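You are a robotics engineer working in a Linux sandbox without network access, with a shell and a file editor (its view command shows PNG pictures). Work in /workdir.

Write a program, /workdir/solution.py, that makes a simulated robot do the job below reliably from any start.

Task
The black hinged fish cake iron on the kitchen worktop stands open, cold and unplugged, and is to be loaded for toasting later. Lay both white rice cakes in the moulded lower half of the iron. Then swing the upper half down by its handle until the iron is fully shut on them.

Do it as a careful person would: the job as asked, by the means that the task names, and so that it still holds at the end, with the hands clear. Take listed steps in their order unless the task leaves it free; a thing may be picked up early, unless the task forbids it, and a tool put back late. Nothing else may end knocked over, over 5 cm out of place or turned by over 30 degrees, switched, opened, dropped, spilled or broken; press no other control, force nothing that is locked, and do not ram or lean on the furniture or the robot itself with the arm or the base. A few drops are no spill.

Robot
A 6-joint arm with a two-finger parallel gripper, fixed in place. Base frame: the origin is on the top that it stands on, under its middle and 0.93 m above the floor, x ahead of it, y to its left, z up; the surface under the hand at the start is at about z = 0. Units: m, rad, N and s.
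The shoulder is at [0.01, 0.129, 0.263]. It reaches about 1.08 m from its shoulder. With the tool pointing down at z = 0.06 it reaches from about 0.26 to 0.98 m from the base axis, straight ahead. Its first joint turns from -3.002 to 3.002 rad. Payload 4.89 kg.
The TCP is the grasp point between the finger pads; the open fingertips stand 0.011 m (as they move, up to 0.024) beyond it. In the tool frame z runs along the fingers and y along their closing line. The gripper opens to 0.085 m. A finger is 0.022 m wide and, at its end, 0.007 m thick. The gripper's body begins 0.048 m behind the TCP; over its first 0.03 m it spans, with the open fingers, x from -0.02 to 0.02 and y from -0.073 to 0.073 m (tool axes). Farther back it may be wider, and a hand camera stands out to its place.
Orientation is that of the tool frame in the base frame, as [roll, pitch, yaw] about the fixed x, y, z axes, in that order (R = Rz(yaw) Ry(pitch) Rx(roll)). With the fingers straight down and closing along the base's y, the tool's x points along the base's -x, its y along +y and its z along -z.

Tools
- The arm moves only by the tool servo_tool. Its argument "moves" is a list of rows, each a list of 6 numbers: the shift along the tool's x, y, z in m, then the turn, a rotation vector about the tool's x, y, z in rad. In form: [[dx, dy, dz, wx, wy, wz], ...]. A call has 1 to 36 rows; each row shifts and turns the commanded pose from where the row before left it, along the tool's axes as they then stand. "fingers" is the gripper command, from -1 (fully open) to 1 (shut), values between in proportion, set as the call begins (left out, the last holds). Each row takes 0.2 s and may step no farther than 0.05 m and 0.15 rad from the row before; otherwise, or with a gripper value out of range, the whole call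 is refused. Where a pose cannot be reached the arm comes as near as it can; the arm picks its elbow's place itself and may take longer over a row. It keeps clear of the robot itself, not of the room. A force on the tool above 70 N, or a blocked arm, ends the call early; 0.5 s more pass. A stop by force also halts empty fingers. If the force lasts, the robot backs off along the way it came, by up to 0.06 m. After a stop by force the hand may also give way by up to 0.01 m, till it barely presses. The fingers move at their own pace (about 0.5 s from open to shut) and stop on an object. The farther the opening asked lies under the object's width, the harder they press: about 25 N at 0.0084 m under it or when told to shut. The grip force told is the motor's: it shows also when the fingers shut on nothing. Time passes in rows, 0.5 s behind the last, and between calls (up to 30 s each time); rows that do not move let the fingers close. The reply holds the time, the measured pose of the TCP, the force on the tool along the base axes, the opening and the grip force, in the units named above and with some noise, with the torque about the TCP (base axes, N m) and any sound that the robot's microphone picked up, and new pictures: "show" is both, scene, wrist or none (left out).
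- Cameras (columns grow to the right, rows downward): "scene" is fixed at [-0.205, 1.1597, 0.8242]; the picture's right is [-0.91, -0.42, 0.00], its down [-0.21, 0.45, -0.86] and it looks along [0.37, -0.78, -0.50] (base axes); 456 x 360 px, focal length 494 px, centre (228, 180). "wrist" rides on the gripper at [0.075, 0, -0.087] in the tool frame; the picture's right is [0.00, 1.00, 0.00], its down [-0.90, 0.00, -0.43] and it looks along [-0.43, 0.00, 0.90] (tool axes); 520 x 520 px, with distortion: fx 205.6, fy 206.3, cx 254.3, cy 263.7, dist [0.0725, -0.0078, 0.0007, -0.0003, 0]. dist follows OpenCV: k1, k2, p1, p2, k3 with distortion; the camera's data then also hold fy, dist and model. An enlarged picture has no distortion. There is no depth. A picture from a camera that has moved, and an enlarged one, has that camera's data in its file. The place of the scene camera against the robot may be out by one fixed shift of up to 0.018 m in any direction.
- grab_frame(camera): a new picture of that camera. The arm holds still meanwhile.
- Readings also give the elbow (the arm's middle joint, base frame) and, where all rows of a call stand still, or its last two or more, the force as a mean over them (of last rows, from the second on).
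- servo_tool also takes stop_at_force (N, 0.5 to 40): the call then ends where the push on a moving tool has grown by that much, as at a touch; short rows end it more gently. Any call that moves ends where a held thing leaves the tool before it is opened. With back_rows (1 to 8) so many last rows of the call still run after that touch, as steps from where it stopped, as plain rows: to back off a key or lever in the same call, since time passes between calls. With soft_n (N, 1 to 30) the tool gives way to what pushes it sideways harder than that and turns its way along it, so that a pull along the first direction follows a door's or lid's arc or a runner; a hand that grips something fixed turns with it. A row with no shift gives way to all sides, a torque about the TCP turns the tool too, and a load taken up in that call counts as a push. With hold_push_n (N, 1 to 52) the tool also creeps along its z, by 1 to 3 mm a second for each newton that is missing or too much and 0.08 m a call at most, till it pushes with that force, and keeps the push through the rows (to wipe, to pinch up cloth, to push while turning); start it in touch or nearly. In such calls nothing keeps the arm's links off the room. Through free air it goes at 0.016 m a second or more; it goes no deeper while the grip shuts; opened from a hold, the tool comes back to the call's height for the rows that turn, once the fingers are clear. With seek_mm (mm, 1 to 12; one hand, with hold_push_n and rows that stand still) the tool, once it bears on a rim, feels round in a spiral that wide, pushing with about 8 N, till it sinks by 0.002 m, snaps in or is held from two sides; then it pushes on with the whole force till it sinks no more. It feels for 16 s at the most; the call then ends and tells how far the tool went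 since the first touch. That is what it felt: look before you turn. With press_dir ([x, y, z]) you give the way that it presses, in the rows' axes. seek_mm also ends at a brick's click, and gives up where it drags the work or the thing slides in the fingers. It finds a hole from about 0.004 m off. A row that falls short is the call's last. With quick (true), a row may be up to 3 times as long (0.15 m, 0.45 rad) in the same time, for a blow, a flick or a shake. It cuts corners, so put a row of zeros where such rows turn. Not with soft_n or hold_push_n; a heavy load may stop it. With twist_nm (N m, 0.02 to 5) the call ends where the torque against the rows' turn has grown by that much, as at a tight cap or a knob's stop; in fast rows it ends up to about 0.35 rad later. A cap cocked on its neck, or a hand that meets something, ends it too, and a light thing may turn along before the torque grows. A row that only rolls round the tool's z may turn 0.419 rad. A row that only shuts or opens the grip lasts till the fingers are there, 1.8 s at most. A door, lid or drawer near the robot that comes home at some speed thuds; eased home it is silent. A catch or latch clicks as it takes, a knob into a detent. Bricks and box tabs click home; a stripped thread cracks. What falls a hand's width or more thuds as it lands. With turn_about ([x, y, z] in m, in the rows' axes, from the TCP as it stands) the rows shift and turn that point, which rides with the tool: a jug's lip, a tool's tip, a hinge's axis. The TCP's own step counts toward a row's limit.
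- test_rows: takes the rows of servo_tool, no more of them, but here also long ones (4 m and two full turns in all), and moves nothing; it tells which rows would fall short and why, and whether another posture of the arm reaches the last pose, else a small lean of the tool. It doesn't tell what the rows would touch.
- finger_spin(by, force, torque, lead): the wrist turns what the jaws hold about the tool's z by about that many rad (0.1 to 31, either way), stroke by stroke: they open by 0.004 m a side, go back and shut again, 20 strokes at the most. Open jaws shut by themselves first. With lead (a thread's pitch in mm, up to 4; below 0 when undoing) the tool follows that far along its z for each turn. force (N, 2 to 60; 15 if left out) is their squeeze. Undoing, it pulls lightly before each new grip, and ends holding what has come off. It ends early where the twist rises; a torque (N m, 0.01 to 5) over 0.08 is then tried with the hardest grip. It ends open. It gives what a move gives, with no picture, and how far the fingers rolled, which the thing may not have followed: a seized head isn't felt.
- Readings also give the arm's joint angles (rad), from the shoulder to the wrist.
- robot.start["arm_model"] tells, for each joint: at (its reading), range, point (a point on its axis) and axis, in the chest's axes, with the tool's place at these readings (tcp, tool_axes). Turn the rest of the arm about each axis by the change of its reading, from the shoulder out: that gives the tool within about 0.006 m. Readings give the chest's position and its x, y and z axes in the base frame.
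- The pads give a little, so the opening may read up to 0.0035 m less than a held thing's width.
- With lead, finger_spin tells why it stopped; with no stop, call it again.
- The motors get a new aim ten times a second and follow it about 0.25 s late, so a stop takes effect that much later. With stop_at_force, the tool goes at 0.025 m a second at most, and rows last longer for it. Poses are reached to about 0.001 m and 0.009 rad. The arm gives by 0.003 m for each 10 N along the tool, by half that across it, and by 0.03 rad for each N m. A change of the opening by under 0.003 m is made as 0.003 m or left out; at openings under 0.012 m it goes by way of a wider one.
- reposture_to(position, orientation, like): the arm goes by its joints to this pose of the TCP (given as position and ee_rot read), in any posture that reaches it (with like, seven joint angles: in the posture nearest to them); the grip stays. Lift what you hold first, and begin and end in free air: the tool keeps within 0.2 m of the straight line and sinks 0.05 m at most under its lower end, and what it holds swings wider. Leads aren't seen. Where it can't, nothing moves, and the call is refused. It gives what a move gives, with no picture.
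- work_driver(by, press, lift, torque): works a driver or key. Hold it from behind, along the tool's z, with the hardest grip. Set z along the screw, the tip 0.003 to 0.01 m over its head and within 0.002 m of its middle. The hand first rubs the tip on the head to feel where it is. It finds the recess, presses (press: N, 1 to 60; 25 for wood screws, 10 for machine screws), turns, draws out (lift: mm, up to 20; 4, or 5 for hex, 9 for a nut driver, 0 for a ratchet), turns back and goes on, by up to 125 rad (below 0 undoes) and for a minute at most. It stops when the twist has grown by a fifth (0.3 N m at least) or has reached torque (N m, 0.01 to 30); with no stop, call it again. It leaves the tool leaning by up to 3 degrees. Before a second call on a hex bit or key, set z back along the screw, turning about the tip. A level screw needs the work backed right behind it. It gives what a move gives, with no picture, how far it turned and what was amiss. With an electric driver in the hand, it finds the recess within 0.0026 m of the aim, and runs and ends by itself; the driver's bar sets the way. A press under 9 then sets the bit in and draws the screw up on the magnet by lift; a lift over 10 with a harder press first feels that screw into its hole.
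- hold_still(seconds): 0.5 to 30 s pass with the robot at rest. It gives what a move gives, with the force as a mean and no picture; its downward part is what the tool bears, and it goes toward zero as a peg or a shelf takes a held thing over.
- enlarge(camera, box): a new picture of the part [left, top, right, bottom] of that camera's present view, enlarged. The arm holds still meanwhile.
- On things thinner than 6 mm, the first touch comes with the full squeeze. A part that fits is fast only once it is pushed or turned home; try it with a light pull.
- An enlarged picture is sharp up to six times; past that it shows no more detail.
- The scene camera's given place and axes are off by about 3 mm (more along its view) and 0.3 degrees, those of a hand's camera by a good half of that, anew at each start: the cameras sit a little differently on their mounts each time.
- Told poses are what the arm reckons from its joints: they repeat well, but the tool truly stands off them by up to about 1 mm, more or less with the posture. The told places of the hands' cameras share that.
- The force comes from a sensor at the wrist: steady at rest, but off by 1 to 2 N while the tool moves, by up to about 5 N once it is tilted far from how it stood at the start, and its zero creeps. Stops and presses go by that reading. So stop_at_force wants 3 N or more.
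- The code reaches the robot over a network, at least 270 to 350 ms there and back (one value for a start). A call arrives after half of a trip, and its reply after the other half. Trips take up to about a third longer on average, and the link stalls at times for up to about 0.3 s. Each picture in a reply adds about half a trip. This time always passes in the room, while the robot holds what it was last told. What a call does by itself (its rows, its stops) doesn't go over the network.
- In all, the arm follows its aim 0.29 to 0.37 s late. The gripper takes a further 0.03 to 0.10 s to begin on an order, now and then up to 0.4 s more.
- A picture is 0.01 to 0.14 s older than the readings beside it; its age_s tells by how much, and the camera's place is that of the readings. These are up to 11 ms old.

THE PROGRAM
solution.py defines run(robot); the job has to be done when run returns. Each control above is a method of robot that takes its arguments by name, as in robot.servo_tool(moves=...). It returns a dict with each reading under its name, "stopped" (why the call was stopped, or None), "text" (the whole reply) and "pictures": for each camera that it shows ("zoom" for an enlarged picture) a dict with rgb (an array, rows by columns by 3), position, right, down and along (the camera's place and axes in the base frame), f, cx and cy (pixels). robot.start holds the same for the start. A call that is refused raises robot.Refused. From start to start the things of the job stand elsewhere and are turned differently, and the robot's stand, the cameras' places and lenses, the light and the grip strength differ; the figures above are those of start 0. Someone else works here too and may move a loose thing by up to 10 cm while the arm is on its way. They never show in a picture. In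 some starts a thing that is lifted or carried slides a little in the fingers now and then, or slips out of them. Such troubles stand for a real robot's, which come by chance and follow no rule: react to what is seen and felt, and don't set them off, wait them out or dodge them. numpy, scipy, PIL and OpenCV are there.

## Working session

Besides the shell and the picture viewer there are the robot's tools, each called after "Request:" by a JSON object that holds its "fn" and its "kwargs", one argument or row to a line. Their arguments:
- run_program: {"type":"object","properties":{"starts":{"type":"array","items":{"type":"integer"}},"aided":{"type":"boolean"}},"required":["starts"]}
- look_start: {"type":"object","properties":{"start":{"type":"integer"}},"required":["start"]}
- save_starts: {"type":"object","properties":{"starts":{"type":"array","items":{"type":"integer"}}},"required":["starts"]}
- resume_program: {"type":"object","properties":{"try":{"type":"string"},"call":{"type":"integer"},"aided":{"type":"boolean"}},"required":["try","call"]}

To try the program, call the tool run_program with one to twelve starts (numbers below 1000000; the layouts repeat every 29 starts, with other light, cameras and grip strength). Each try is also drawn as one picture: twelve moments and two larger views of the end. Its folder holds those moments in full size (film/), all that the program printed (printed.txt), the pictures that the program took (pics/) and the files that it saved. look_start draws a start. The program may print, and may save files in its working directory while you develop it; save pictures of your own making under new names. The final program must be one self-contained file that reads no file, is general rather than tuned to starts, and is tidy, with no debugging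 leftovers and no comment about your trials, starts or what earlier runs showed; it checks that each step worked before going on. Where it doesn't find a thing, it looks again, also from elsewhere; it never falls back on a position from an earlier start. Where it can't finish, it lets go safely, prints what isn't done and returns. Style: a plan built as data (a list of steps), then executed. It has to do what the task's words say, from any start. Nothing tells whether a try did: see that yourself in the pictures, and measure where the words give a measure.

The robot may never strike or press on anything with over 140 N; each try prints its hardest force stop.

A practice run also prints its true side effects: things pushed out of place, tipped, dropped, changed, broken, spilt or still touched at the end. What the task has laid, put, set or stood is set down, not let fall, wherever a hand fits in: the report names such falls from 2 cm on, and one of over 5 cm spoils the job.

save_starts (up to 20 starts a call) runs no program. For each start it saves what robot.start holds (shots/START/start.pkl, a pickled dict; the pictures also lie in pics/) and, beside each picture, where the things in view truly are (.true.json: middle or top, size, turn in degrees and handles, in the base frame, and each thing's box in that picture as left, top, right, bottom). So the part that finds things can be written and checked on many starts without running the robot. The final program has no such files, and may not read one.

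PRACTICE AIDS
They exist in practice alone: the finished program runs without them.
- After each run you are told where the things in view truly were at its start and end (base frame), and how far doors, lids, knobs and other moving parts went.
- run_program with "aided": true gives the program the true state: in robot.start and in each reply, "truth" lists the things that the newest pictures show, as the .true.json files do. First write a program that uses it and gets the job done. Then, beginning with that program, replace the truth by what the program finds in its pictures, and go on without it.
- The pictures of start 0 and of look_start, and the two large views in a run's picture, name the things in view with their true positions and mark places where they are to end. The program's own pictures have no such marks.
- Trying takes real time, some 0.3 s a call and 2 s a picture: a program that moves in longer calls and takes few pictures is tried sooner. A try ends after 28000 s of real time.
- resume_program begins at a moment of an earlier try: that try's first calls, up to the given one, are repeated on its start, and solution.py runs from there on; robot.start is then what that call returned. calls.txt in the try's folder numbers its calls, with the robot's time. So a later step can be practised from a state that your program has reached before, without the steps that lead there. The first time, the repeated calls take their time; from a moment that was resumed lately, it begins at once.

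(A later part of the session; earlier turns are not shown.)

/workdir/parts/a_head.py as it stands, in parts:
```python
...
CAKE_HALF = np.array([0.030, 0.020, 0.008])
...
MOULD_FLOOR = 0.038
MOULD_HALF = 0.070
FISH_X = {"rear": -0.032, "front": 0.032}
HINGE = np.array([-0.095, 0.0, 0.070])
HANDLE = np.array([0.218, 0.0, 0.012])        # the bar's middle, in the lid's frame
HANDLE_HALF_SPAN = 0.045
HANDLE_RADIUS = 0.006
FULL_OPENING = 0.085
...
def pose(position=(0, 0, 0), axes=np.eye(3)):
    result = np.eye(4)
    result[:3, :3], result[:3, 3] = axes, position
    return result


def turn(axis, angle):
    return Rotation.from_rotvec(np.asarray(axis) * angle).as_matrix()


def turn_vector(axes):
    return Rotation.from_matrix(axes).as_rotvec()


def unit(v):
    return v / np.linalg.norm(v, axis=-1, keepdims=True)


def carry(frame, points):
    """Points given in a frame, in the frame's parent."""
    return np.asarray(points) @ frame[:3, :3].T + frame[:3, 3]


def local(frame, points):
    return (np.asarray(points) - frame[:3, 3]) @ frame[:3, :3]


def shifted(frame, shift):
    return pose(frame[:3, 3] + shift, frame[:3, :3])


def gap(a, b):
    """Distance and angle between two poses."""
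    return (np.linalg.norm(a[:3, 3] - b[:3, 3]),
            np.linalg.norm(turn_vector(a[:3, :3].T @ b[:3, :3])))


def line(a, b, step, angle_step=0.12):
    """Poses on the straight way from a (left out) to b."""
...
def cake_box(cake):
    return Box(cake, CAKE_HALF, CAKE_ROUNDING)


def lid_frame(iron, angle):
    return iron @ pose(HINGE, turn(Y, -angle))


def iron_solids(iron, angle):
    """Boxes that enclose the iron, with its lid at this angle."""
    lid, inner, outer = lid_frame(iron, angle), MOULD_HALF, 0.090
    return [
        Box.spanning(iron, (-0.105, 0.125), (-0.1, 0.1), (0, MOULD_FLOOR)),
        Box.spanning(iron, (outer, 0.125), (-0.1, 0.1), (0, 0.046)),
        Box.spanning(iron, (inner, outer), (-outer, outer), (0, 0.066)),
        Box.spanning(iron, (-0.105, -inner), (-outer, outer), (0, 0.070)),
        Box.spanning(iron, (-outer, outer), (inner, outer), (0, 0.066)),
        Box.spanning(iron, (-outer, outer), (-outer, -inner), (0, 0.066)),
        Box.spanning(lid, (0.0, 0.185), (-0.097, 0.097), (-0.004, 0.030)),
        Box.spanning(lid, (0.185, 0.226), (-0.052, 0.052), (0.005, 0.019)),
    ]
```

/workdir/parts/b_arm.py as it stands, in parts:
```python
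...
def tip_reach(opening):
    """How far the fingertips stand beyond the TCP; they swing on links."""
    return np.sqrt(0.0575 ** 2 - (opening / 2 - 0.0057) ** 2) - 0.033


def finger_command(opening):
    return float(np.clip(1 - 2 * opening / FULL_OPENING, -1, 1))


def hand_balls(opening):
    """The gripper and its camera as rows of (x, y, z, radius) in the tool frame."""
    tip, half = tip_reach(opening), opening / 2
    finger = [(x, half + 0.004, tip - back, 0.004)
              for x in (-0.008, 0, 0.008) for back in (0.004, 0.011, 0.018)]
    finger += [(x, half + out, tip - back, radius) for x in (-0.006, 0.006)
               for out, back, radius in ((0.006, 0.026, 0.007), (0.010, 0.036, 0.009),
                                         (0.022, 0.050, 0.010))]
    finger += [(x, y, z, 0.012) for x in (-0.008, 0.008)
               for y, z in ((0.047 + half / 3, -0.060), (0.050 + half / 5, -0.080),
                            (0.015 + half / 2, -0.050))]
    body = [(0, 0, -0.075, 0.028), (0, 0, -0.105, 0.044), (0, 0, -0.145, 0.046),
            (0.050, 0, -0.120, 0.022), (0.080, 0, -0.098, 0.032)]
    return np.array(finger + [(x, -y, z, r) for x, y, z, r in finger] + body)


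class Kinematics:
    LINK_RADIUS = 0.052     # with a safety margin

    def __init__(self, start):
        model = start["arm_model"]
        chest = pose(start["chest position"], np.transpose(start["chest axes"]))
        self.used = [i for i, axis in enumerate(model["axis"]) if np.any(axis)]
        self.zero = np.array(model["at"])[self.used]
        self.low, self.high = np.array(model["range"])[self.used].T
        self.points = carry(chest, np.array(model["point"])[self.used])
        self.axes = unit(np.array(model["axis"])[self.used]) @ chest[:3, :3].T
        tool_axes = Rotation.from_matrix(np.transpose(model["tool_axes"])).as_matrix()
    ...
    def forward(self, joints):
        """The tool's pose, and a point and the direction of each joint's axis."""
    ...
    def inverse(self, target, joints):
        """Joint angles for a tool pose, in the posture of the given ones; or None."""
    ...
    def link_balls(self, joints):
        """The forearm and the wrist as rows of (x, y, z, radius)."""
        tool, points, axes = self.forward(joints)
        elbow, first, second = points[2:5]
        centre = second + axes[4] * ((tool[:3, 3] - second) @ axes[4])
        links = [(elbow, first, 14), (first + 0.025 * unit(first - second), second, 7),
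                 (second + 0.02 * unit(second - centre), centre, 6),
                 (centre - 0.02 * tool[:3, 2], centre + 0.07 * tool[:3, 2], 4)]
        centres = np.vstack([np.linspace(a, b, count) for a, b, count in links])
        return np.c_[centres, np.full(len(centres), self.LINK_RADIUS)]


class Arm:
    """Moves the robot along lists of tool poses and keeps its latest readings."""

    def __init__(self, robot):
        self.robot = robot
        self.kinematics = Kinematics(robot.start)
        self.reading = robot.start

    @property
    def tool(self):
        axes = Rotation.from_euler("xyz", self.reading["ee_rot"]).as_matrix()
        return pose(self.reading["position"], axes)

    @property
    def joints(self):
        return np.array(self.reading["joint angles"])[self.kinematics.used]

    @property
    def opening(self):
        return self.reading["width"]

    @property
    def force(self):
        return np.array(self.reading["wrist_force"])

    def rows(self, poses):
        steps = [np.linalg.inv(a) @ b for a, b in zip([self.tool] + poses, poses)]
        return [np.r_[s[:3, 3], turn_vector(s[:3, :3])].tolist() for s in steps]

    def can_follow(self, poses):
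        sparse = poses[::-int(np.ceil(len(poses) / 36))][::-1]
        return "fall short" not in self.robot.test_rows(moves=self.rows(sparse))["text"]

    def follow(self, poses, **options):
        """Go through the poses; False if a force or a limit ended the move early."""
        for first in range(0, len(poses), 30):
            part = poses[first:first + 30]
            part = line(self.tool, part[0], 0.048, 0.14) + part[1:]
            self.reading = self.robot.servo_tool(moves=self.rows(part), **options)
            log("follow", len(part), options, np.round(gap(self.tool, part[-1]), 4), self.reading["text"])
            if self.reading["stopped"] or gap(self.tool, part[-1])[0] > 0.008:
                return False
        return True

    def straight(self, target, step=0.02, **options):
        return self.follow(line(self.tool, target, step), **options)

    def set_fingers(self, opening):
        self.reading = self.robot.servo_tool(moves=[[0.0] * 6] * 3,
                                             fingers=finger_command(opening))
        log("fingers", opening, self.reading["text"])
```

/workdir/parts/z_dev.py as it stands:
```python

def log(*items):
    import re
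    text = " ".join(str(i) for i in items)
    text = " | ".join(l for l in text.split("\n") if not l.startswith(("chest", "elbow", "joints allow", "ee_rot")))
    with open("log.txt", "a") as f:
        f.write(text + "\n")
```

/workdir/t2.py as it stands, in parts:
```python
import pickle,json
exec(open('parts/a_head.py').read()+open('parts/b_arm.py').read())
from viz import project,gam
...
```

View /workdir/my/e5.png

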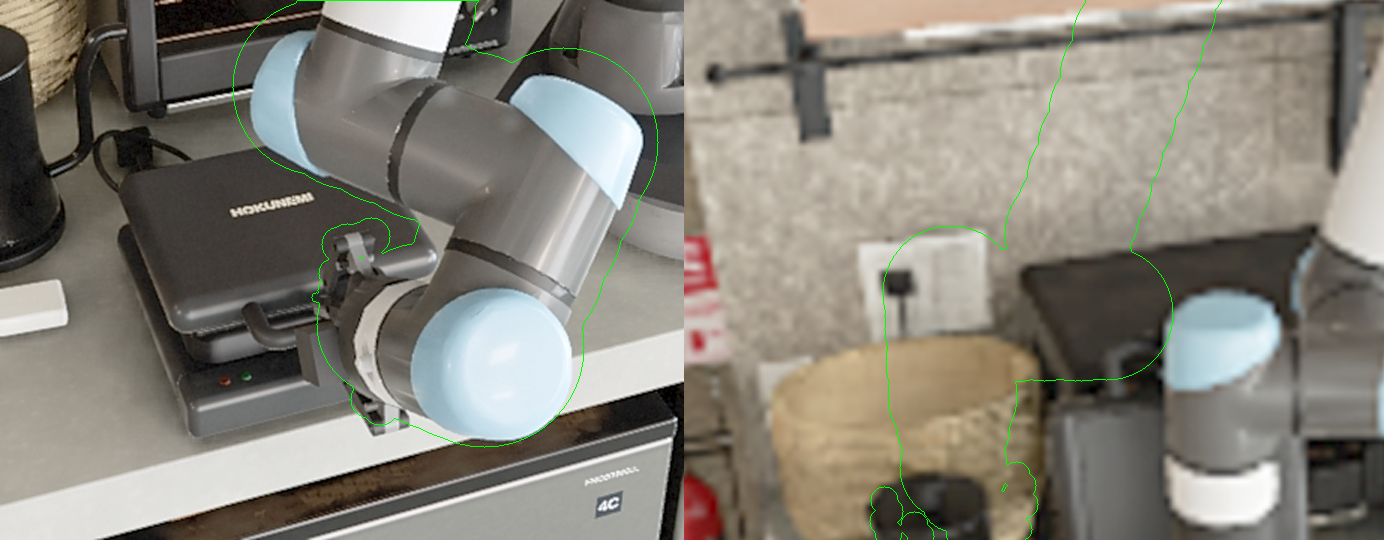

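```bash
cd /workdir/parts; python3 - <<'E'
s=open('b_arm.py').read()
s=s.replace("""        links = [(elbow, first, 14), (first + 0.025 * unit(first - second), second, 7),""",
"""        links = [(elbow, first + 0.03 * unit(first - elbow), 16),
                 (first + 0.025 * unit(first - second), second, 7),""")
s=s.replace('''    finger = [(x, half + 0.004, tip - back, 0.004)
              for x in (-0.008, 0, 0.008) for back in (0.004, 0.011, 0.018)]
    finger += [(x, half + out, tip - back, radius) for x in (-0.006, 0.006)
               for out, back, radius in ((0.006, 0.026, 0.007), (0.010, 0.036, 0.009),
                                         (0.022, 0.050, 0.010))]
    finger += [(x, y, z, 0.012) for x in (-0.008, 0.008)
               for y, z in ((0.047 + half / 3, -0.060), (0.050 + half / 5, -0.080),
                            (0.015 + half / 2, -0.050))]
''','''    finger = [(x, half + 0.004, tip - back, 0.004)
              for x in (-0.008, 0, 0.008) for back in (0.004, 0.011, 0.018)]
    finger += [(x, half + out, tip - back, radius) for x in (-0.006, 0.006)
               for out, back, radius in ((0.006, 0.026, 0.007), (0.010, 0.036, 0.009),
                                         (0.022, 0.050, 0.010))]
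    finger += [(x, y, z, 0.012) for x in (-0.008, 0.008)
               for y, z in ((0.047 + half / 3, -0.060), (0.050 + half / 5, -0.080),
                            (0.015 + half / 2, -0.050))]
''')
i=s.index('class Arm:')
s=s[:i]+'''class Arm:
    """Moves the robot through lists of tool poses and keeps its latest readings."""

    def __init__(self, robot):
        self.robot = robot
        self.kinematics = Kinematics(robot.start)
        self.reading = robot.start
        self.aim = self.tool

    @property
    def tool(self):
        axes = Rotation.from_euler("xyz", self.reading["ee_rot"]).as_matrix()
        return pose(self.reading["position"], axes)

    @property
    def joints(self):
        return np.array(self.reading["joint angles"])[self.kinematics.used]

    @property
    def opening(self):
        return self.reading["width"]

    @property
    def squeeze(self):
        return self.reading["grip_force"]

    def rows(self, poses):
        steps = [np.linalg.inv(a) @ b for a, b in zip([self.aim] + poses, poses)]
        return [np.r_[s[:3, 3], turn_vector(s[:3, :3])].tolist() for s in steps]

    def can_follow(self, poses):
        sparse = poses[::-int(np.ceil(len(poses) / 36))][::-1]
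        return "fall short" not in self.robot.test_rows(moves=self.rows(sparse))["text"]

    def follow(self, poses, **options):
        """Go through the poses; False if a touch, a loss or a limit ended the move early."""
        poses = line(self.aim, poses[0], 0.048, 0.14) + poses[1:]
        for first in range(0, len(poses), 36):
            part = poses[first:first + 36]
            self.reading = self.robot.servo_tool(moves=self.rows(part), **options)
            distance, angle = gap(self.tool, part[-1])
            log("follow", len(part), options, np.round([distance, angle], 4), self.reading["text"])
            on_aim = not self.reading["stopped"] and distance < 0.0025 and angle < 0.02
            self.aim = part[-1] if on_aim else self.tool
            if self.reading["stopped"] or distance > 0.01 or angle > 0.06:
                return False
        return True

    def straight(self, target, step=0.02, **options):
        return self.follow(line(self.aim, target, step), **options)

    def set_fingers(self, opening):
        self.reading = self.robot.servo_tool(moves=[[0.0] * 6] * 3,
                                             fingers=finger_command(opening))
        log("fingers", opening, self.reading["text"])

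    def view(self, camera="wrist"):
        picture = self.robot.grab_frame(camera=camera)["pictures"][camera]
        return View(picture, self.body())

    def body(self):
        """The hand and the forearm as balls, where they now are."""
        hand = hand_balls(self.opening)
        hand[:, :3] = carry(self.tool, hand[:, :3])
        return np.vstack([hand, self.kinematics.link_balls(self.joints)])

'''
open('b_arm.py','w').write(s)
s=open('a_head.py').read()
s=s.replace("HANDLE_RADIUS = 0.006","HANDLE_RADIUS = 0.007")
open('a_head.py','w').write(s)
E
cat > d_plan.py <<'E'

# ---------------------------------------------------------------- planning

SQUEEZE = 0.010           # how far under a cake's size the fingers are first sent
GRIP_ROOM = 0.017         # opening beyond a cake's size on the way in ...
RELEASE_ROOM = 0.008      # ... and on the way out
TIP_GAP = 0.002           # fingertips over what a cake lies on
LEAST_MARGIN = 0.3

Grip = namedtuple("Grip", "tool size")
Transfer = namedtuple("Transfer", "cake grip bed place score")


class Room:
    """What is known of the surroundings, and how well an arm posture clears them."""

    BACK = -0.20          # nothing behind the raised lid is known, so it counts as a wall

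    def __init__(self, kinematics):
        self.kinematics = kinematics
        self.iron = None
        self.lid_angle = None
        self.cakes = []
        self.clutter = None

    def distance(self, points, without=None):
        """From points to the nearest thing that stands up from the worktop or the mould."""
        base, *solids = iron_solids(self.iron, self.lid_angle)
        solids += [cake_box(cake) for cake in self.cakes if cake is not without]
        inside = local(self.iron, points)
        over_mould = np.abs(inside[:, :2]).max(1) < MOULD_HALF
        distances = [solid.distance(points) for solid in solids]
        distances += [np.where(over_mould, 1.0, base.distance(points)), inside[:, 0] - self.BACK]
        if self.clutter is not None:
            distances.append(self.clutter.distance(points))
        return np.min(distances, axis=0)

    def margin(self, joints, opening, without=None, load=None):
        """The tightest clearance as a share of the one wished for; load is a held cake."""
        tool = self.kinematics.forward(joints)[0]
        hand, links = hand_balls(opening), self.kinematics.link_balls(joints)
        if load is not None:
            spots = np.array(list(itertools.product((-1, 0, 1), repeat=3))) * (CAKE_HALF - 0.003)
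            hand = np.vstack([hand, np.c_[carry(load, spots), np.full(len(spots), 0.003)]])
        centres = np.vstack([carry(tool, hand[:, :3]), links[:, :3]])
        radii = np.r_[hand[:, 3], links[:, 3]]
        wished = np.r_[np.where(hand[:, 3] < 0.008, 0.008, 0.014), np.full(len(links), 0.025)]
        clear = self.distance(centres, without) - radii
        clear = np.where(radii < 0.008, clear, np.minimum(clear, centres[:, 2] - radii))
        return (clear / wished).min()

    def margin_at(self, tool, seed, opening, **ignoring):
        joints = self.kinematics.inverse(tool, seed)
        return -np.inf if joints is None else self.margin(joints, opening, **ignoring)


def joint_path(kinematics, corners):
    """Tool poses, one row apart, and their joint angles along straight lines of the joints."""
    dense = np.vstack([np.linspace(a, b, int(np.abs(b - a).max() / 0.01) + 2)[1:]
                       for a, b in zip(corners, corners[1:])])
    path = [(kinematics.forward(corners[0])[0], corners[0])]
    for joints in dense[:-1]:
        tool = kinematics.forward(joints)[0]
        distance, angle = gap(path[-1][0], tool)
        if distance > 0.022 or angle > 0.1:
            path.append((tool, joints))
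    return path[1:] + [(kinematics.forward(dense[-1])[0], dense[-1])]


def plan_route(arm, room, target, opening, **ignoring):
    """A clear way to a tool pose, direct or by way of higher places; None if there is none."""
    kinematics, here = arm.kinematics, arm.joints
    goal = kinematics.inverse(target, here)
    if goal is None or room.margin(goal, opening, **ignoring) < LEAST_MARGIN:
        return None
    ends = [room.margin(joints, opening, **ignoring) for joints in (here, goal)]
    needed = min(1.0, *ends) - 0.15
    for up, out in ((0, 0), (0.03, 0), (0.06, 0.03), (0.10, 0.06), (0, 0.1), (0.16, 0.1)):
        shift = up * Z + out * room.iron[:3, 0]
        detour = [kinematics.inverse(shifted(tool, shift), joints)
                  for tool, joints in ((arm.aim, here), (target, goal)) if shift.any()]
        if any(joints is None for joints in detour):
            continue
        path = joint_path(kinematics, [here, *detour, goal])
        poses = [tool for tool, _ in path[:-1]] + [target]
        if (all(room.margin(joints, opening, **ignoring) >= needed for _, joints in path)
                and arm.can_follow(poses)):
            return poses
    return None


def grips(cake):
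    """Ways to pinch a cake by two opposite edges, the tool leaning about its closing line."""
    half_height = np.abs(cake[2, :3]) @ CAKE_HALF
    for axis, sign in itertools.product((0, 1), (1, -1)):
        across, size = sign * cake[:3, axis], 2 * CAKE_HALF[axis]
        if abs(across[2]) > 0.6:
            continue
        steepest = unit(across * across[2] - Z)
        for lean in np.radians(np.arange(-56, 57, 8)):
            along = turn(across, lean) @ steepest
            axes = np.c_[np.cross(across, along), across, along]
            depth = half_height - TIP_GAP - 0.011 * abs(axes[2, 0]) - size / 2 * abs(across[2])
            beyond_middle = min(depth / -along[2], 0.008)
            position = cake[:3, 3] + along * (beyond_middle - tip_reach(size - SQUEEZE))
            yield Grip(pose(position, axes), size)


def bed_pose(iron, bed, sideways=0.0):
    """A cake lying flat along one of the two fish."""
    return iron @ pose((FISH_X[bed], sideways, MOULD_FLOOR + CAKE_HALF[2]), turn(Z, np.pi / 2))


CAKE_FLIPS = [pose(axes=np.diag(signs)) for signs in
              ((1, 1, 1), (-1, -1, 1), (1, -1, -1), (-1, 1, -1))]


def lean_of(tool):
    return np.arccos(np.clip(-tool[2, 2], -1, 1))


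def transfers(room, seed, cake, beds):
    """Every clear way to move a cake on to one of the beds, with a score for each."""
    for grip in grips(cake):
        at_pick = min(room.margin_at(shifted(grip.tool, up * Z), seed, grip.size + GRIP_ROOM,
                                     without=cake) for up in (0, 0.06))
        if at_pick < LEAST_MARGIN:
            continue
        load = np.linalg.inv(grip.tool) @ cake
        for bed, flip in itertools.product(beds, CAKE_FLIPS):
            place = bed_pose(room.iron, bed) @ flip @ np.linalg.inv(load)
            lean = max(lean_of(place), lean_of(grip.tool))
            if lean > np.radians(60):
                continue
            at_place = min(room.margin_at(shifted(place, up * Z), seed, grip.size + RELEASE_ROOM,
                                          without=cake, load=load) for up in (0, 0.05))
            if at_place >= LEAST_MARGIN:
                score = (min(at_pick, 1.2) + min(at_place, 1.2) + min(at_pick, at_place, 1.0)
                         - 1.5 * lean ** 2 + (0.5 if bed == "rear" else 0))
                yield Transfer(cake, grip, bed, place, score)


def handle_grip(iron, lid_angle, skew):
    """The tool astride the handle's bar. It keeps a slant, so the bar turns between the pads."""
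    slant = np.radians(35) + 0.15 * lid_angle
    along = -(np.cos(slant) * X + np.sin(slant) * Z)
    axes = np.c_[Y, np.cross(along, Y), along] @ turn(Y, skew)
    bar = carry(lid_frame(np.eye(4), lid_angle), HANDLE)
    return iron @ pose(bar, axes) @ pose((0, 0, -0.009))


def viewpoints(iron, spot, height):
    """Tool poses from which the hand's camera looks down on a spot, the best first."""
    for higher, (lean, yaw) in itertools.product(
            (0, 0.05, -0.04), ((0, 0), (15, 0), (0, 30), (0, -30), (25, 0), (15, 45), (15, -45))):
        heading = iron[:3, :3] @ turn(Z, np.radians(yaw))
        axes = heading @ turn(Y, np.radians(lean)) @ turn(X, np.pi)
        yield pose(np.r_[spot[:2], height + higher], axes)

E
cd ..; cat > t3.py <<'E'
import pickle,json,time
exec(''.join(open('parts/'+f).read() for f in('a_head.py','b_arm.py','d_plan.py')))
np.set_printoptions(precision=2,suppress=True,linewidth=200)
S=pickle.load(open('shots/0/start.pkl','rb'));K=Kinematics(S)
room=Room(K);room.iron = pose((0.2475, 0.29, 0), turn(Z, np.radians(135)));room.lid_angle=np.radians(100)
class C:
    def distance(s,p):
        r=np.hypot(p[:,0]-0.504,p[:,1]-0.306)-0.066
        return np.hypot(np.maximum(r,0),np.maximum(p[:,2]-0.2,0))+np.minimum(np.maximum(r,p[:,2]-0.2),0)
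room.clutter=C()
seed=np.array([0.82,0.12,1.96,2.08,1.57,1.6])
for i in range(29):
    T={str(t['centre']):t for c in('scene','wrist') for t in json.load(open(f'shots/{i}/pics/000_{c}.true.json'))['things'] if t['name']=='rice cake'}
    room.cakes=[pose(t['centre'],turn(Z,np.radians(t['yaw']))) for t in T.values()]
    out=[];beds=['rear','front'];t0=time.time();loose=list(room.cakes)
    for k in range(2):
        tr=max((t for c in loose for t in transfers(room,seed,c,beds)),key=lambda t:t.score,default=None)
        if tr is None: out.append('NONE');break
        mp=room.margin_at(tr.grip.tool,seed,tr.grip.size+GRIP_ROOM,without=tr.cake);ml=room.margin_at(tr.place,seed,tr.grip.size+RELEASE_ROOM,without=tr.cake)
        out.append(f"{local(room.iron,tr.cake[:3,3])[:2]} {tr.bed} {tr.grip.size} lean {np.degrees(lean_of(tr.place)):.0f} cam {(tr.place[:3,0]@room.iron[:3,:3])} m {mp:.1f} {ml:.1f}")
        beds.remove(tr.bed);loose=[c for c in loose if c is not tr.cake];room.cakes=loose+[bed_pose(room.iron,tr.bed)]
    print(i,' || '.join(out),round(time.time()-t0,1))
for skew in (0,-15,15):
  for th in(100,50,0):
    G=handle_grip(room.iron,np.radians(th),np.radians(skew));print(skew,th,K.inverse(G,seed),K.inverse(G@pose((0,0,-0.06)),seed))
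E
python3 t3.py
```

```text
0 [ 0.06 -0.18] front 0.06 lean 16 cam [-0.96  0.    0.28] m 1.5 1.1 || [-0.05 -0.19] rear 0.06 lean 40 cam [-0.77  0.    0.64] m 0.9 1.0 1.8
1 NONE 1.3
2 [ 0.11 -0.2 ] front 0.06 lean 16 cam [-0.96  0.    0.28] m 2.5 1.1 || NONE 2.5
3 [ 0.06 -0.18] front 0.06 lean 16 cam [-0.96  0.    0.28] m 1.6 1.1 || [-0.03 -0.17] rear 0.06 lean 48 cam [-0.67  0.    0.74] m 0.6 0.7 1.8
4 [ 0.09 -0.28] front 0.06 lean 16 cam [-0.96  0.    0.28] m 2.2 1.1 || [ 0.   -0.18] rear 0.06 lean 40 cam [-0.77  0.    0.64] m 1.9 1.0 2.5
5 [ 0.1  -0.25] front 0.06 lean 16 cam [-0.96  0.    0.28] m 2.5 1.1 || NONE 1.4
6 [ 0.11 -0.22] front 0.06 lean 16 cam [-0.96  0.    0.28] m 2.5 1.1 || [-0.05 -0.18] rear 0.06 lean 56 cam [-0.56  0.    0.83] m 0.3 0.5 1.6
7 [ 0.09 -0.23] front 0.06 lean 16 cam [-0.96  0.    0.28] m 2.4 1.1 || NONE 2.1
8 [ 0.09 -0.27] front 0.06 lean 16 cam [-0.96  0.    0.28] m 2.5 1.1 || [-0.01 -0.16] rear 0.06 lean 32 cam [-0.85  0.    0.53] m 0.3 0.8 2.3
9 [ 0.09 -0.25] front 0.06 lean 16 cam [-0.96  0.    0.28] m 2.1 1.1 || [ 0.02 -0.15] rear 0.06 lean 32 cam [-0.85  0.    0.53] m 0.4 0.8 1.7
10 [-0.01 -0.16] rear 0.06 lean 40 cam [-0.77  0.    0.64] m 1.1 1.0 || NONE 1.5
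11 [ 0.09 -0.15] front 0.06 lean 16 cam [-0.96  0.    0.28] m 1.6 1.1 || NONE 1.2
12 [ 0.07 -0.15] rear 0.06 lean 40 cam [-0.77  0.    0.64] m 1.9 1.0 || NONE 1.6
13 [ 0.1 -0.2] front 0.06 lean 16 cam [-0.96  0.    0.28] m 2.5 1.1 || [ 0.01 -0.19] rear 0.06 lean 40 cam [-0.77  0.    0.64] m 1.9 1.0 2.4
14 [ 0.09 -0.27] front 0.06 lean 16 cam [-0.96  0.    0.28] m 2.1 1.1 || [ 0.03 -0.15] rear 0.06 lean 40 cam [-0.77  0.    0.64] m 1.5 1.0 2.2
15 [ 0.08 -0.19] front 0.06 lean 16 cam [-0.96  0.    0.28] m 1.4 1.1 || [ 0.01 -0.18] rear 0.06 lean 32 cam [-0.85  0.    0.53] m 0.6 0.8 2.4
16 [ 0.1 -0.2] front 0.06 lean 16 cam [-0.96  0.    0.28] m 1.9 1.1 || [ 0.1  -0.27] rear 0.06 lean 40 cam [-0.77  0.    0.64] m 2.1 1.0 2.0
17 [ 0.08 -0.27] front 0.06 lean 16 cam [-0.96  0.    0.28] m 1.9 1.1 || [ 0.03 -0.14] rear 0.06 lean 32 cam [-0.85  0.    0.53] m 0.4 0.8 1.7
18 [ 0.11 -0.21] front 0.06 lean 16 cam [-0.96  0.    0.28] m 1.5 1.1 || [ 0.02 -0.18] rear 0.06 lean 32 cam [-0.85  0.    0.53] m 1.0 0.8 2.6
19 [ 0.1  -0.18] front 0.06 lean 16 cam [-0.96  0.    0.28] m 1.2 1.1 || [-0.01 -0.17] rear 0.06 lean 40 cam [-0.77  0.    0.64] m 1.4 1.0 2.4
20 [ 0.1  -0.28] front 0.06 lean 16 cam [-0.96  0.    0.28] m 2.6 1.1 || NONE 2.2
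21 [ 0.09 -0.23] front 0.06 lean 16 cam [-0.96  0.    0.28] m 2.5 1.1 || NONE 1.8
22 [ 0.1  -0.27] front 0.06 lean 16 cam [-0.96  0.    0.28] m 2.5 1.1 || NONE 1.3
23 [ 0.1  -0.26] front 0.06 lean 16 cam [-0.96  0.    0.28] m 1.6 1.1 || NONE 1.4
24 [ 0.11 -0.22] front 0.06 lean 16 cam [-0.96  0.    0.28] m 2.5 1.1 || NONE 1.3
25 [ 0.08 -0.24] front 0.06 lean 16 cam [-0.96  0.    0.28] m 2.5 1.1 || [ 0.   -0.18] rear 0.06 lean 32 cam [-0.85  0.    0.53] m 0.3 0.8 1.3
26 [ 0.1  -0.17] front 0.06 lean 16 cam [-0.96  0.    0.28] m 1.1 1.1 || [-0.01 -0.17] rear 0.06 lean 40 cam [-0.77  0.    0.64] m 1.3 1.0 1.2
27 [ 0.1  -0.27] front 0.06 lean 16 cam [-0.96  0.    0.28] m 2.3 1.1 || NONE 2.1
28 [ 0.09 -0.21] front 0.06 lean 16 cam [-0.96  0.    0.28] m 1.7 1.1 || [ 0.   -0.18] rear 0.06 lean 40 cam [-0.77  0.    0.64] m 1.1 1.0 2.1
0 100 [ 0.65 -0.26  2.39  2.25  2.26 -0.18] [ 0.77 -0.3   2.27  1.98  2.27 -0.02]
0 50 [1.2  0.05 2.16 1.8  2.31 0.57] [1.29 0.06 2.01 1.58 2.27 0.68]
0 0 [1.4  0.56 2.03 1.9  2.31 0.89] [1.47 0.54 1.9  1.7  2.26 0.96]
-15 100 [ 0.59 -0.36  2.58  2.69  2.17 -0.43] [ 0.73 -0.49  2.49  2.37  2.22 -0.27]
-15 50 [ 1.25 -0.03  2.35  2.18  2.42  0.41] [ 1.37 -0.07  2.22  1.88  2.4   0.58]
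-15 0 [1.47 0.54 2.2  2.24 2.46 0.78] [1.56 0.48 2.09 1.98 2.41 0.91]
15 100 [ 0.66 -0.12  2.2   1.85  2.28  0.06] [ 0.75 -0.11  2.05  1.63  2.25  0.18]
15 50 [1.13 0.16 1.99 1.51 2.19 0.67] [1.2  0.2  1.82 1.34 2.15 0.74]
15 0 [1.32 0.62 1.88 1.65 2.15 0.94] [1.38 0.63 1.72 1.48 2.11 0.98]
```

```bash
cd /workdir/parts; cat > exp2.py <<'E'

def run(robot):
    np.set_printoptions(precision=4,suppress=True,linewidth=200)
    arm = Arm(robot); K = arm.kinematics
    iron = pose((0.2475, 0.29, 0), turn(Z, np.radians(135)))
    DOWN = turn(X, np.pi)
    def transit(T, **kw):
        path = joint_path(K, [arm.joints, K.inverse(T, arm.joints)])
        return arm.follow([t for t, _ in path[:-1]] + [T], **kw)
    def probe(name, T, d, n):
        d = iron[:3, :3] @ np.array(d)
        transit(shifted(T, 0.06 * Z + 0.03 * iron[:3, 0])); arm.straight(T)
        for k in range(n):
            arm.straight(shifted(T, d * (k + 1)))
            if "leant" in arm.reading["text"] or np.linalg.norm(arm.reading["wrist_force"]) > 3: break
        _, p, a = K.forward(arm.joints)
        print(name, k, "of", n, "tcp", local(iron, arm.tool[:3, 3]), "elbow", local(iron, p[2]), "w1", local(iron, p[3]), "w2", local(iron, p[4]), arm.reading["wrist_force"], [l for l in arm.reading["text"].split("\n") if "leant" in l])
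        arm.straight(T); arm.straight(shifted(T, 0.06 * Z + 0.03 * iron[:3, 0]))
    transit(iron @ pose((0.08, -0.15, 0.25), DOWN), fingers=0.5)
    probe("setdown", iron @ pose((-0.032, 0, 0.085), DOWN), (0, 0, -0.001), 22)
    probe("setdown2", iron @ pose((-0.032, -0.04, 0.105), DOWN), (0, 0, -0.001), 40)
    probe("setdown3", iron @ pose((-0.032, -0.19, 0.135), DOWN), (0, 0, -0.0015), 50)
    probe("cap", iron @ pose((0.085, -0.18, 0.03), DOWN), (-0.001, 0, 0), 50)
    probe("cap2", iron @ pose((0.085, -0.15, 0.05), DOWN), (-0.001, 0, 0), 60)
    probe("side", iron @ pose((0.0, -0.30, 0.035), DOWN), (0, 0.0015, 0), 50)
E
cat a_head.py b_arm.py d_plan.py exp2.py z_dev.py > ../solution.py
```

```text
(no output)
```

Request:
{"fn": "run_program", "kwargs": {
  "starts": [16],
  "aided": true
}}

```text
start 16: the program ran to its end; ended at 174 s after 127 calls; force stops 0; side effects: mochi broken; picture: runs/007_start16/film.png
truly, at the start (base frame, m): rice cake middle [0.317, 0.507, 0.008], turned -46.0 degrees; fish cake iron top [0.247, 0.29, 0.038], turned -135.0 degrees; rice cake middle [0.372, 0.549, 0.008], turned -125.0 degrees; fish cake iron lid middle [0.333, 0.205, 0.168], turned to 100.0 degrees (shut 0.0, open 100.0); kettle lid middle [0.504, 0.306, 0.174], turned -135.0 degrees
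truly, at the end (base frame, m): rice cake middle [0.317, 0.508, 0.005], turned -46.0 degrees; fish cake iron top [0.247, 0.29, 0.038], turned -135.0 degrees; rice cake middle [0.372, 0.549, 0.008], turned -125.0 degrees; fish cake iron lid middle [0.333, 0.205, 0.168], turned to 100.0 degrees (shut 0.0, open 100.0); kettle base cord middle [0.516, 0.418, 0.008]; electric kettle switch middle [0.556, 0.358, 0.029], turned to 0.1 degrees (shut 0.0, open 18.0); electric kettle middle [0.5, 0.302, 0.092], turned -135.0 degrees; kettle base middle [0.504, 0.306, 0.006], turned -135.0 degrees; kettle base plug middle [0.626, 0.322, 0.01], turned 45.0 degrees; fish cake iron middle [0.24, 0.297, 0.035], turned -135.0 degrees; fish cake iron cord middle [0.4, 0.215, 0.03]; fish cake iron bake button middle [0.129, 0.323, 0.042], slid to -0.0 (shut 0.0, open 0.003); straw basket middle [0.648, 0.142, 0.078], turned -135.0 degrees
truly, parts that move: fish cake iron lid turns from 0 (shut) to 100 (open) degrees: 100 at the start, 100 to 100 on the way, 100 at the end; fish cake iron bake button slides from 0 (shut) to 3 (open) mm: -0 at the start, -0 to -0 on the way, -0 at the end; electric kettle switch turns from 0 (shut) to 18 (open) degrees: 0.1 at the start, 0.1 to 0.1 on the way, 0.1 at the end; toaster oven door turns from 0 (shut) to 88 (open) degrees: -0 at the start, -0 to -0 on the way, -0 at the end; toaster oven heat dial turns from 0 (shut) to 210 (open) degrees: 0 at the start, 0 to 0 on the way, 0 at the end; toaster oven timer dial turns from 0 (shut) to 270 (open) degrees: 0 at the start, 0 to 0 on the way, 0 at the end; toaster oven crumb tray slides from 0 (shut) to 150 (open) mm: 0 at the start, 0 to 0 on the way, 0 at the end
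setdown 13 of 22 tcp [-0.0324  0.0003  0.0708] elbow [-0.0873  0.2614  0.6812] w1 [-0.1254  0.1308  0.3135] w2 [-0.0035  0.0952  0.3135] [0.3, 1.3, 0.4] ['the forearm leant on something, up to 5 N']
setdown2 9 of 40 tcp [-0.0328 -0.0403  0.0955] elbow [-0.083   0.2686  0.6825] w1 [-0.1298  0.0883  0.3376] w2 [-0.0069  0.0563  0.3376] [0.5, 1.2, 0.8] ['the forearm leant on something, up to 5 N']
setdown3 22 of 50 tcp [-0.0323 -0.19    0.1016] elbow [-0.0957  0.168   0.6523] w1 [-0.1385 -0.0698  0.3437] w2 [-0.0135 -0.0924  0.3437] [0.8, 1.6, 0.4] ['the forearm leant on something, up to 8 N']
cap 0 of 50 tcp [ 0.0846 -0.181   0.0316] elbow [-0.0545  0.1031  0.6173] w1 [-0.0459 -0.0845  0.2732] w2 [ 0.081  -0.0787  0.2732] [-1.4, 4.2, 14.3] []
cap2 30 of 60 tcp [ 0.0539 -0.1508  0.0497] elbow [-0.0688  0.1359  0.6374] w1 [-0.0719 -0.0494  0.292 ] w2 [ 0.0551 -0.0516  0.292 ] [-0.5, 0.9, -0.2] ['the forearm leant on something, up to 5 N']
side 22 of 50 tcp [-0.0001 -0.2663  0.0347] elbow [-0.0929  0.073   0.5953] w1 [-0.1166 -0.1543  0.2768] w2 [ 0.0097 -0.1675  0.2768] [0.4, 0.9, 0.0] ['the forearm leant on something, up to 4 N']
```

```bash
cd /workdir/parts; python3 - <<'E'
s=open('b_arm.py').read()
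i=s.index("        links = [(elbow");j=s.index("class Arm:")
s=s[:i]+'''        links = [(elbow, first, 0.066, 14), (first, second, 0.056, 6), (second, centre, 0.056, 5),
                 (centre, centre + 0.07 * tool[:3, 2], 0.052, 4)]
        return np.vstack([np.linspace([*a, radius], [*b, radius], count)
                          for a, b, radius, count in links])


'''+s[j:]
s=s.replace("    LINK_RADIUS = 0.052     # with a safety margin\n\n","")
open('b_arm.py','w').write(s)
s=open('a_head.py').read()
s=s.replace("(0.0, 0.185), (-0.097, 0.097)","(0.0, 0.188), (-0.1, 0.1)").replace("(0.185, 0.226)","(0.188, 0.226)")
s=s.replace('FISH_X = {"rear": -0.032, "front": 0.032}','FISH_X = 0.034                                # the two fish lie this far before and behind the middle')
open('a_head.py','w').write(s)
s=open('d_plan.py').read()
s=s.replace("np.full(len(links), 0.025)","np.full(len(links), 0.016)")
i=s.index("def bed_pose");j=s.index("def handle_grip")
s=s[:i]+'''def beds(iron):
    """Places for a cake in the mould, each with a penalty for lying off its fish."""
    for side, x, askew in itertools.product((-1, 1), (FISH_X, 0.027), (0, -25, 25, -50, 50, 90)):
        axes = turn(Z, np.radians(90 + askew))
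        yield (iron @ pose((side * x, 0, MOULD_FLOOR + CAKE_HALF[2]), axes),
               20 * (FISH_X - x) + 0.9 * np.sqrt(abs(askew) / 90))


CAKE_FLIPS = [pose(axes=np.diag(signs)) for signs in
              ((1, 1, 1), (-1, -1, 1), (1, -1, -1), (-1, 1, -1))]


def lean_of(tool):
    return np.arccos(np.clip(-tool[2, 2], -1, 1))


def transfers(room, seed, cake):
    """Every clear way to move a cake into the mould, with a score for each."""
    for grip in grips(cake):
        at_pick = min(room.margin_at(shifted(grip.tool, up * Z), seed, grip.size + GRIP_ROOM,
                                     without=cake) for up in (0, 0.06))
        if at_pick < LEAST_MARGIN:
            continue
        load = np.linalg.inv(grip.tool) @ cake
        for (bed, penalty), flip in itertools.product(beds(room.iron), CAKE_FLIPS):
            place = bed @ flip @ np.linalg.inv(load)
            lean = max(lean_of(place), lean_of(grip.tool))
            if lean > np.radians(60) or place[:3, 2] @ room.iron[:3, 0] > 0.05:
                continue
            at_place = room.margin_at(place, seed, grip.size + RELEASE_ROOM, without=cake, load=load)
            if at_place >= LEAST_MARGIN:
                score = (0.5 * min(at_pick, 1.2) + 0.5 * min(at_place, 1.2)
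                         + 2 * min(at_pick, at_place, 1.0) - 1.5 * lean ** 2 - penalty)
                yield Transfer(cake, grip, bed, place, score)


'''+s[j:]
open('d_plan.py','w').write(s)
E
cd ..; python3 - <<'E'
s=open('t3.py').read()
i=s.index("    out=[];");j=s.index("for skew")
s=s[:i]+'''    out=[];t0=time.time()
    cs=list(room.cakes)
    for c in cs:
        trs=list(transfers(room,seed,c))
        for side in(-1,1):
            tr=max((t for t in trs if local(room.iron,t.bed[:3,3])[0]*side>0),key=lambda t:t.score,default=None)
            if tr is None: out.append('NONE');continue
            mp=room.margin_at(tr.grip.tool,seed,tr.grip.size+GRIP_ROOM,without=tr.cake);ml=room.margin_at(tr.place,seed,tr.grip.size+RELEASE_ROOM,without=tr.cake)
            b=np.linalg.inv(room.iron)@tr.bed
            out.append(f"x{b[0,3]*1000:.0f} a{np.degrees(np.arctan2(b[1,0],b[0,0]))-90:.0f} w{tr.grip.size*100:.0f} L{np.degrees(lean_of(tr.place)):.0f} m{mp:.1f},{ml:.1f}")
    print(i,' | '.join(out),round(time.time()-t0,1))
'''
open('t3.py','w').write(s)
E
python3 t3.py
```

```text
0 x-34 a0 w6 L32 m2.3,1.2 | x34 a0 w6 L16 m2.4,1.1 | x-34 a0 w6 L40 m1.4,1.0 | x27 a0 w6 L32 m0.5,0.8 1.5
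1 x-27 a-50 w4 L24 m1.9,1.3 | x27 a90 w4 L24 m1.9,1.2 | x-27 a-50 w4 L24 m1.1,1.3 | x27 a90 w4 L24 m1.1,1.2 1.1
2 x-34 a0 w6 L32 m2.3,1.2 | x34 a0 w6 L16 m2.5,1.1 | x-27 a-50 w4 L32 m1.8,1.1 | x27 a90 w4 L32 m1.5,0.8 2.4
3 x-34 a0 w6 L32 m2.3,1.2 | x34 a0 w6 L16 m2.5,1.1 | x-34 a0 w6 L32 m0.8,1.2 | x27 a0 w6 L32 m0.8,0.8 1.5
4 x-34 a0 w6 L32 m1.9,1.2 | x27 a0 w6 L24 m1.8,1.2 | x-34 a0 w6 L32 m2.3,1.2 | x34 a0 w6 L16 m2.5,1.1 2.3
5 x-34 a0 w6 L32 m2.3,1.2 | x34 a0 w6 L16 m2.5,1.1 | x-27 a-50 w4 L24 m2.1,1.3 | x27 a0 w6 L24 m0.9,1.2 2.9
6 x-34 a0 w6 L48 m0.4,0.7 | x27 a90 w4 L40 m0.4,0.4 | x-34 a0 w6 L32 m2.3,1.2 | x34 a0 w6 L16 m2.5,1.1 2.1
7 x-27 a-50 w4 L24 m1.9,1.3 | x27 a90 w4 L16 m1.1,1.5 | x-34 a0 w6 L32 m2.3,1.2 | x34 a0 w6 L16 m2.4,1.1 2.0
8 x-34 a0 w6 L32 m1.0,1.2 | x27 a0 w6 L32 m1.0,0.8 | x-34 a0 w6 L32 m2.3,1.2 | x34 a0 w6 L16 m2.5,1.1 2.4
9 x-34 a0 w6 L32 m1.1,1.2 | x27 a0 w6 L32 m1.1,0.8 | x-34 a0 w6 L32 m2.3,1.2 | x34 a0 w6 L16 m2.5,1.1 1.9
10 x-34 a0 w6 L32 m1.5,1.2 | x27 a0 w6 L24 m1.1,1.2 | x-27 a-50 w4 L24 m1.1,1.3 | x27 a90 w4 L24 m1.1,1.2 1.6
11 NONE | NONE | x-34 a0 w6 L32 m2.3,1.2 | x34 a0 w6 L16 m1.8,1.1 1.1
12 x-27 a-50 w4 L32 m1.3,1.1 | x27 a90 w4 L32 m1.3,0.8 | x-34 a0 w6 L32 m1.5,1.2 | x27 a0 w6 L24 m1.2,1.2 1.4
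13 x-34 a0 w6 L32 m1.9,1.2 | x27 a0 w6 L24 m1.9,1.2 | x-34 a0 w6 L32 m2.3,1.2 | x34 a0 w6 L16 m2.5,1.1 2.8
14 x-34 a0 w6 L32 m1.3,1.2 | x34 a0 w6 L16 m1.0,1.1 | x-34 a0 w6 L32 m2.3,1.2 | x34 a0 w6 L16 m2.5,1.1 2.3
15 x-27 a-50 w4 L24 m1.3,1.3 | x27 a0 w6 L24 m0.8,1.2 | x-27 a-50 w4 L24 m2.1,1.3 | x34 a0 w6 L16 m1.4,1.1 2.2
16 x-34 a0 w6 L32 m1.7,1.2 | x34 a0 w6 L16 m2.3,1.1 | x-27 a-50 w4 L24 m2.3,1.3 | x27 a90 w4 L16 m2.3,1.5 1.3
17 x-34 a0 w6 L32 m1.1,1.2 | x27 a0 w6 L32 m1.1,0.8 | x-34 a0 w6 L32 m2.3,1.2 | x34 a0 w6 L16 m2.5,1.1 1.7
18 x-34 a0 w6 L32 m2.0,1.2 | x34 a0 w6 L16 m2.0,1.1 | x-34 a0 w6 L32 m1.0,1.2 | x27 a0 w6 L24 m1.1,1.2 2.9
19 x-34 a0 w6 L32 m1.8,1.2 | x34 a0 w6 L16 m2.1,1.1 | x-34 a0 w6 L32 m1.9,1.2 | x27 a0 w6 L24 m1.2,1.2 2.6
20 x-27 a-50 w4 L32 m0.5,1.1 | x27 a90 w4 L32 m0.5,0.8 | x-34 a0 w6 L32 m2.3,1.2 | x34 a0 w6 L16 m2.6,1.1 2.5
21 x-34 a0 w6 L32 m2.3,1.2 | x34 a0 w6 L16 m2.5,1.1 | x-27 a-50 w4 L32 m1.7,1.1 | x27 a90 w4 L32 m1.5,0.8 2.6
22 x-27 a-50 w4 L24 m1.2,1.3 | x27 a90 w4 L24 m1.2,1.2 | x-34 a0 w6 L32 m2.3,1.2 | x34 a0 w6 L16 m2.5,1.1 2.6
23 x-27 a-50 w4 L24 m2.1,1.3 | x27 a90 w4 L24 m2.1,1.2 | x-34 a0 w6 L32 m2.2,1.2 | x34 a0 w6 L16 m1.9,1.1 2.6
24 x-27 a-50 w4 L24 m1.4,1.3 | x27 a90 w4 L24 m1.4,1.2 | x-34 a0 w6 L32 m2.3,1.2 | x34 a0 w6 L16 m2.5,1.1 2.6
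25 x-27 a-50 w4 L24 m1.4,1.3 | x27 a90 w4 L24 m1.4,1.2 | x-34 a0 w6 L32 m2.3,1.2 | x34 a0 w6 L16 m2.5,1.1 2.2
26 x-34 a0 w6 L32 m1.5,1.2 | x27 a0 w6 L24 m1.0,1.2 | x-27 a-50 w4 L24 m2.3,1.3 | x34 a0 w6 L16 m1.1,1.1 2.2
27 x-27 a-50 w4 L24 m2.3,1.3 | x27 a90 w4 L24 m2.3,1.2 | x-34 a0 w6 L32 m2.3,1.2 | x34 a0 w6 L16 m2.5,1.1 2.0
28 x-34 a0 w6 L32 m2.3,1.2 | x34 a0 w6 L16 m2.5,1.1 | x-34 a0 w6 L32 m1.2,1.2 | x27 a0 w6 L24 m1.3,1.2 2.3
```

```bash
cd /workdir; cat > t4.py <<'E'
import pickle,json,time
exec(''.join(open('parts/'+f).read() for f in('a_head.py','b_arm.py','d_plan.py')))
np.set_printoptions(precision=2,suppress=True,linewidth=200)
S=pickle.load(open('shots/0/start.pkl','rb'));K=Kinematics(S)
room=Room(K);room.iron = pose((0.2475, 0.29, 0), turn(Z, np.radians(135)));room.lid_angle=np.radians(100)
class C:
    def distance(s,p):
        r=np.hypot(p[:,0]-0.504,p[:,1]-0.306)-0.066
        return np.hypot(np.maximum(r,0),np.maximum(p[:,2]-0.2,0))+np.minimum(np.maximum(r,p[:,2]-0.2),0)
room.clutter=C()
seed=np.array([0.82,0.12,1.96,2.08,1.57,1.6])
def best(c,rolls):
    m=-9
    for g in grips(c):
        if lean_of(g.tool)>np.radians(50): continue
        for r in rolls:
            mid=np.linalg.inv(g.tool)@c
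            T=g.tool@pose(mid[:3,3])@pose(axes=turn(X,np.radians(r)))@pose(-mid[:3,3])
            m=max(m,room.margin_at(T,seed,g.size+GRIP_ROOM,without=c))
    return m
for name,p,yaw in(('11',(0.387,0.363),-142),('6',(0.409,0.38),150),('20',(0.331,0.409),111),('3',(0.388,0.384),-28)):
    c=pose((*p,0.008),turn(Z,np.radians(yaw)));print(name,best(c,[0]),best(c,[-8,8]),best(c,[-14,14]))
for x in(-0.07,-0.05,-0.02,0.02,0.06):
  for y in(-0.135,-0.15,-0.18,-0.22,-0.26):
    r=[]
    for yaw in(0,30,60,90,120,150):
        c=room.iron@pose((x,y,0.008),turn(Z,np.radians(yaw)));r.append(f"{best(c,[0]):.1f}/{best(c,[-10,10]):.1f}")
    print(x,y,' '.join(r))
E
python3 t4.py
```

```text
11 -0.34480431878275886 0.24842906044649804 0.7876072831948724
6 0.4067164085696925 1.2346903788385013 1.3394285075548207
20 0.4564899822352289 1.1087473585626078 1.4657041719952695
3 0.8476718702296947 1.1515652193534722 1.3760541077237571
-0.07 -0.135 -1.1/-0.4 -0.5/0.1 -0.4/0.2 -1.5/-1.1 -0.3/0.3 0.4/0.3
-0.07 -0.15 -0.3/0.5 -0.4/0.1 0.9/0.3 -0.8/0.1 -0.2/0.2 1.3/0.4
-0.07 -0.18 1.4/1.4 -0.4/0.7 1.1/1.4 0.9/1.4 0.4/0.7 1.2/1.5
-0.07 -0.22 1.7/1.3 1.7/1.4 1.5/1.4 1.8/1.4 1.7/1.4 1.7/1.3
-0.07 -0.26 1.7/1.3 1.8/1.6 1.8/1.6 1.8/1.4 1.8/1.5 1.7/1.5
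-0.05 -0.135 -1.1/-0.3 0.3/0.9 -0.4/0.3 -1.4/0.1 0.4/1.0 0.4/1.1
-0.05 -0.15 -0.2/0.7 0.3/1.0 0.9/1.2 -0.8/0.1 0.7/1.1 1.3/1.3
-0.05 -0.18 1.5/1.5 1.0/1.4 1.8/1.6 0.9/1.6 1.1/1.3 1.7/1.5
-0.05 -0.22 1.9/1.5 1.8/1.5 1.8/1.6 2.1/1.6 1.7/1.6 1.7/1.5
-0.05 -0.26 1.7/1.5 2.1/1.6 2.1/1.6 1.8/1.6 1.9/1.6 1.9/1.7
-0.02 -0.135 -0.0/0.9 1.1/1.1 -0.4/0.3 -0.0/1.0 1.3/1.3 0.4/1.1
-0.02 -0.15 -0.0/0.9 1.4/1.7 0.9/1.6 -0.0/1.0 1.6/1.7 1.3/1.6
-0.02 -0.18 1.6/1.7 1.8/1.7 2.1/1.6 1.0/1.7 1.7/1.7 2.1/1.7
-0.02 -0.22 2.1/1.7 2.1/1.7 2.1/1.7 2.3/1.7 2.0/1.7 2.1/1.7
-0.02 -0.26 2.0/1.7 2.3/1.7 2.3/1.7 2.1/1.8 2.1/1.7 2.1/1.8
0.02 -0.135 1.1/1.6 1.8/1.4 -0.4/0.5 1.3/1.7 1.8/1.4 0.4/1.1
0.02 -0.15 1.1/1.7 2.2/1.6 0.7/1.6 1.3/1.8 2.1/1.7 1.3/1.7
0.02 -0.18 1.7/1.8 2.3/1.9 2.3/1.9 1.5/1.9 2.1/1.8 2.3/1.8
0.02 -0.22 2.3/1.9 2.3/1.9 2.4/1.9 2.4/1.9 2.3/1.9 2.3/1.8
0.02 -0.26 2.3/1.9 2.4/1.9 2.4/1.9 2.4/1.9 2.3/1.9 2.3/1.8
0.06 -0.135 1.6/1.9 1.8/1.7 -0.1/1.2 1.7/1.8 1.8/1.7 0.1/1.1
0.06 -0.15 1.7/1.9 2.3/1.9 0.7/1.5 1.8/1.9 2.2/1.8 1.1/1.7
0.06 -0.18 2.1/1.9 2.5/1.9 2.3/1.9 2.0/1.9 2.3/2.0 2.3/1.9
0.06 -0.22 2.3/1.9 2.5/1.9 2.5/2.0 2.5/1.9 2.4/1.9 2.3/1.9
0.06 -0.26 2.4/1.9 2.5/2.0 2.5/2.0 2.5/1.9 2.5/1.9 2.3/2.0
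```

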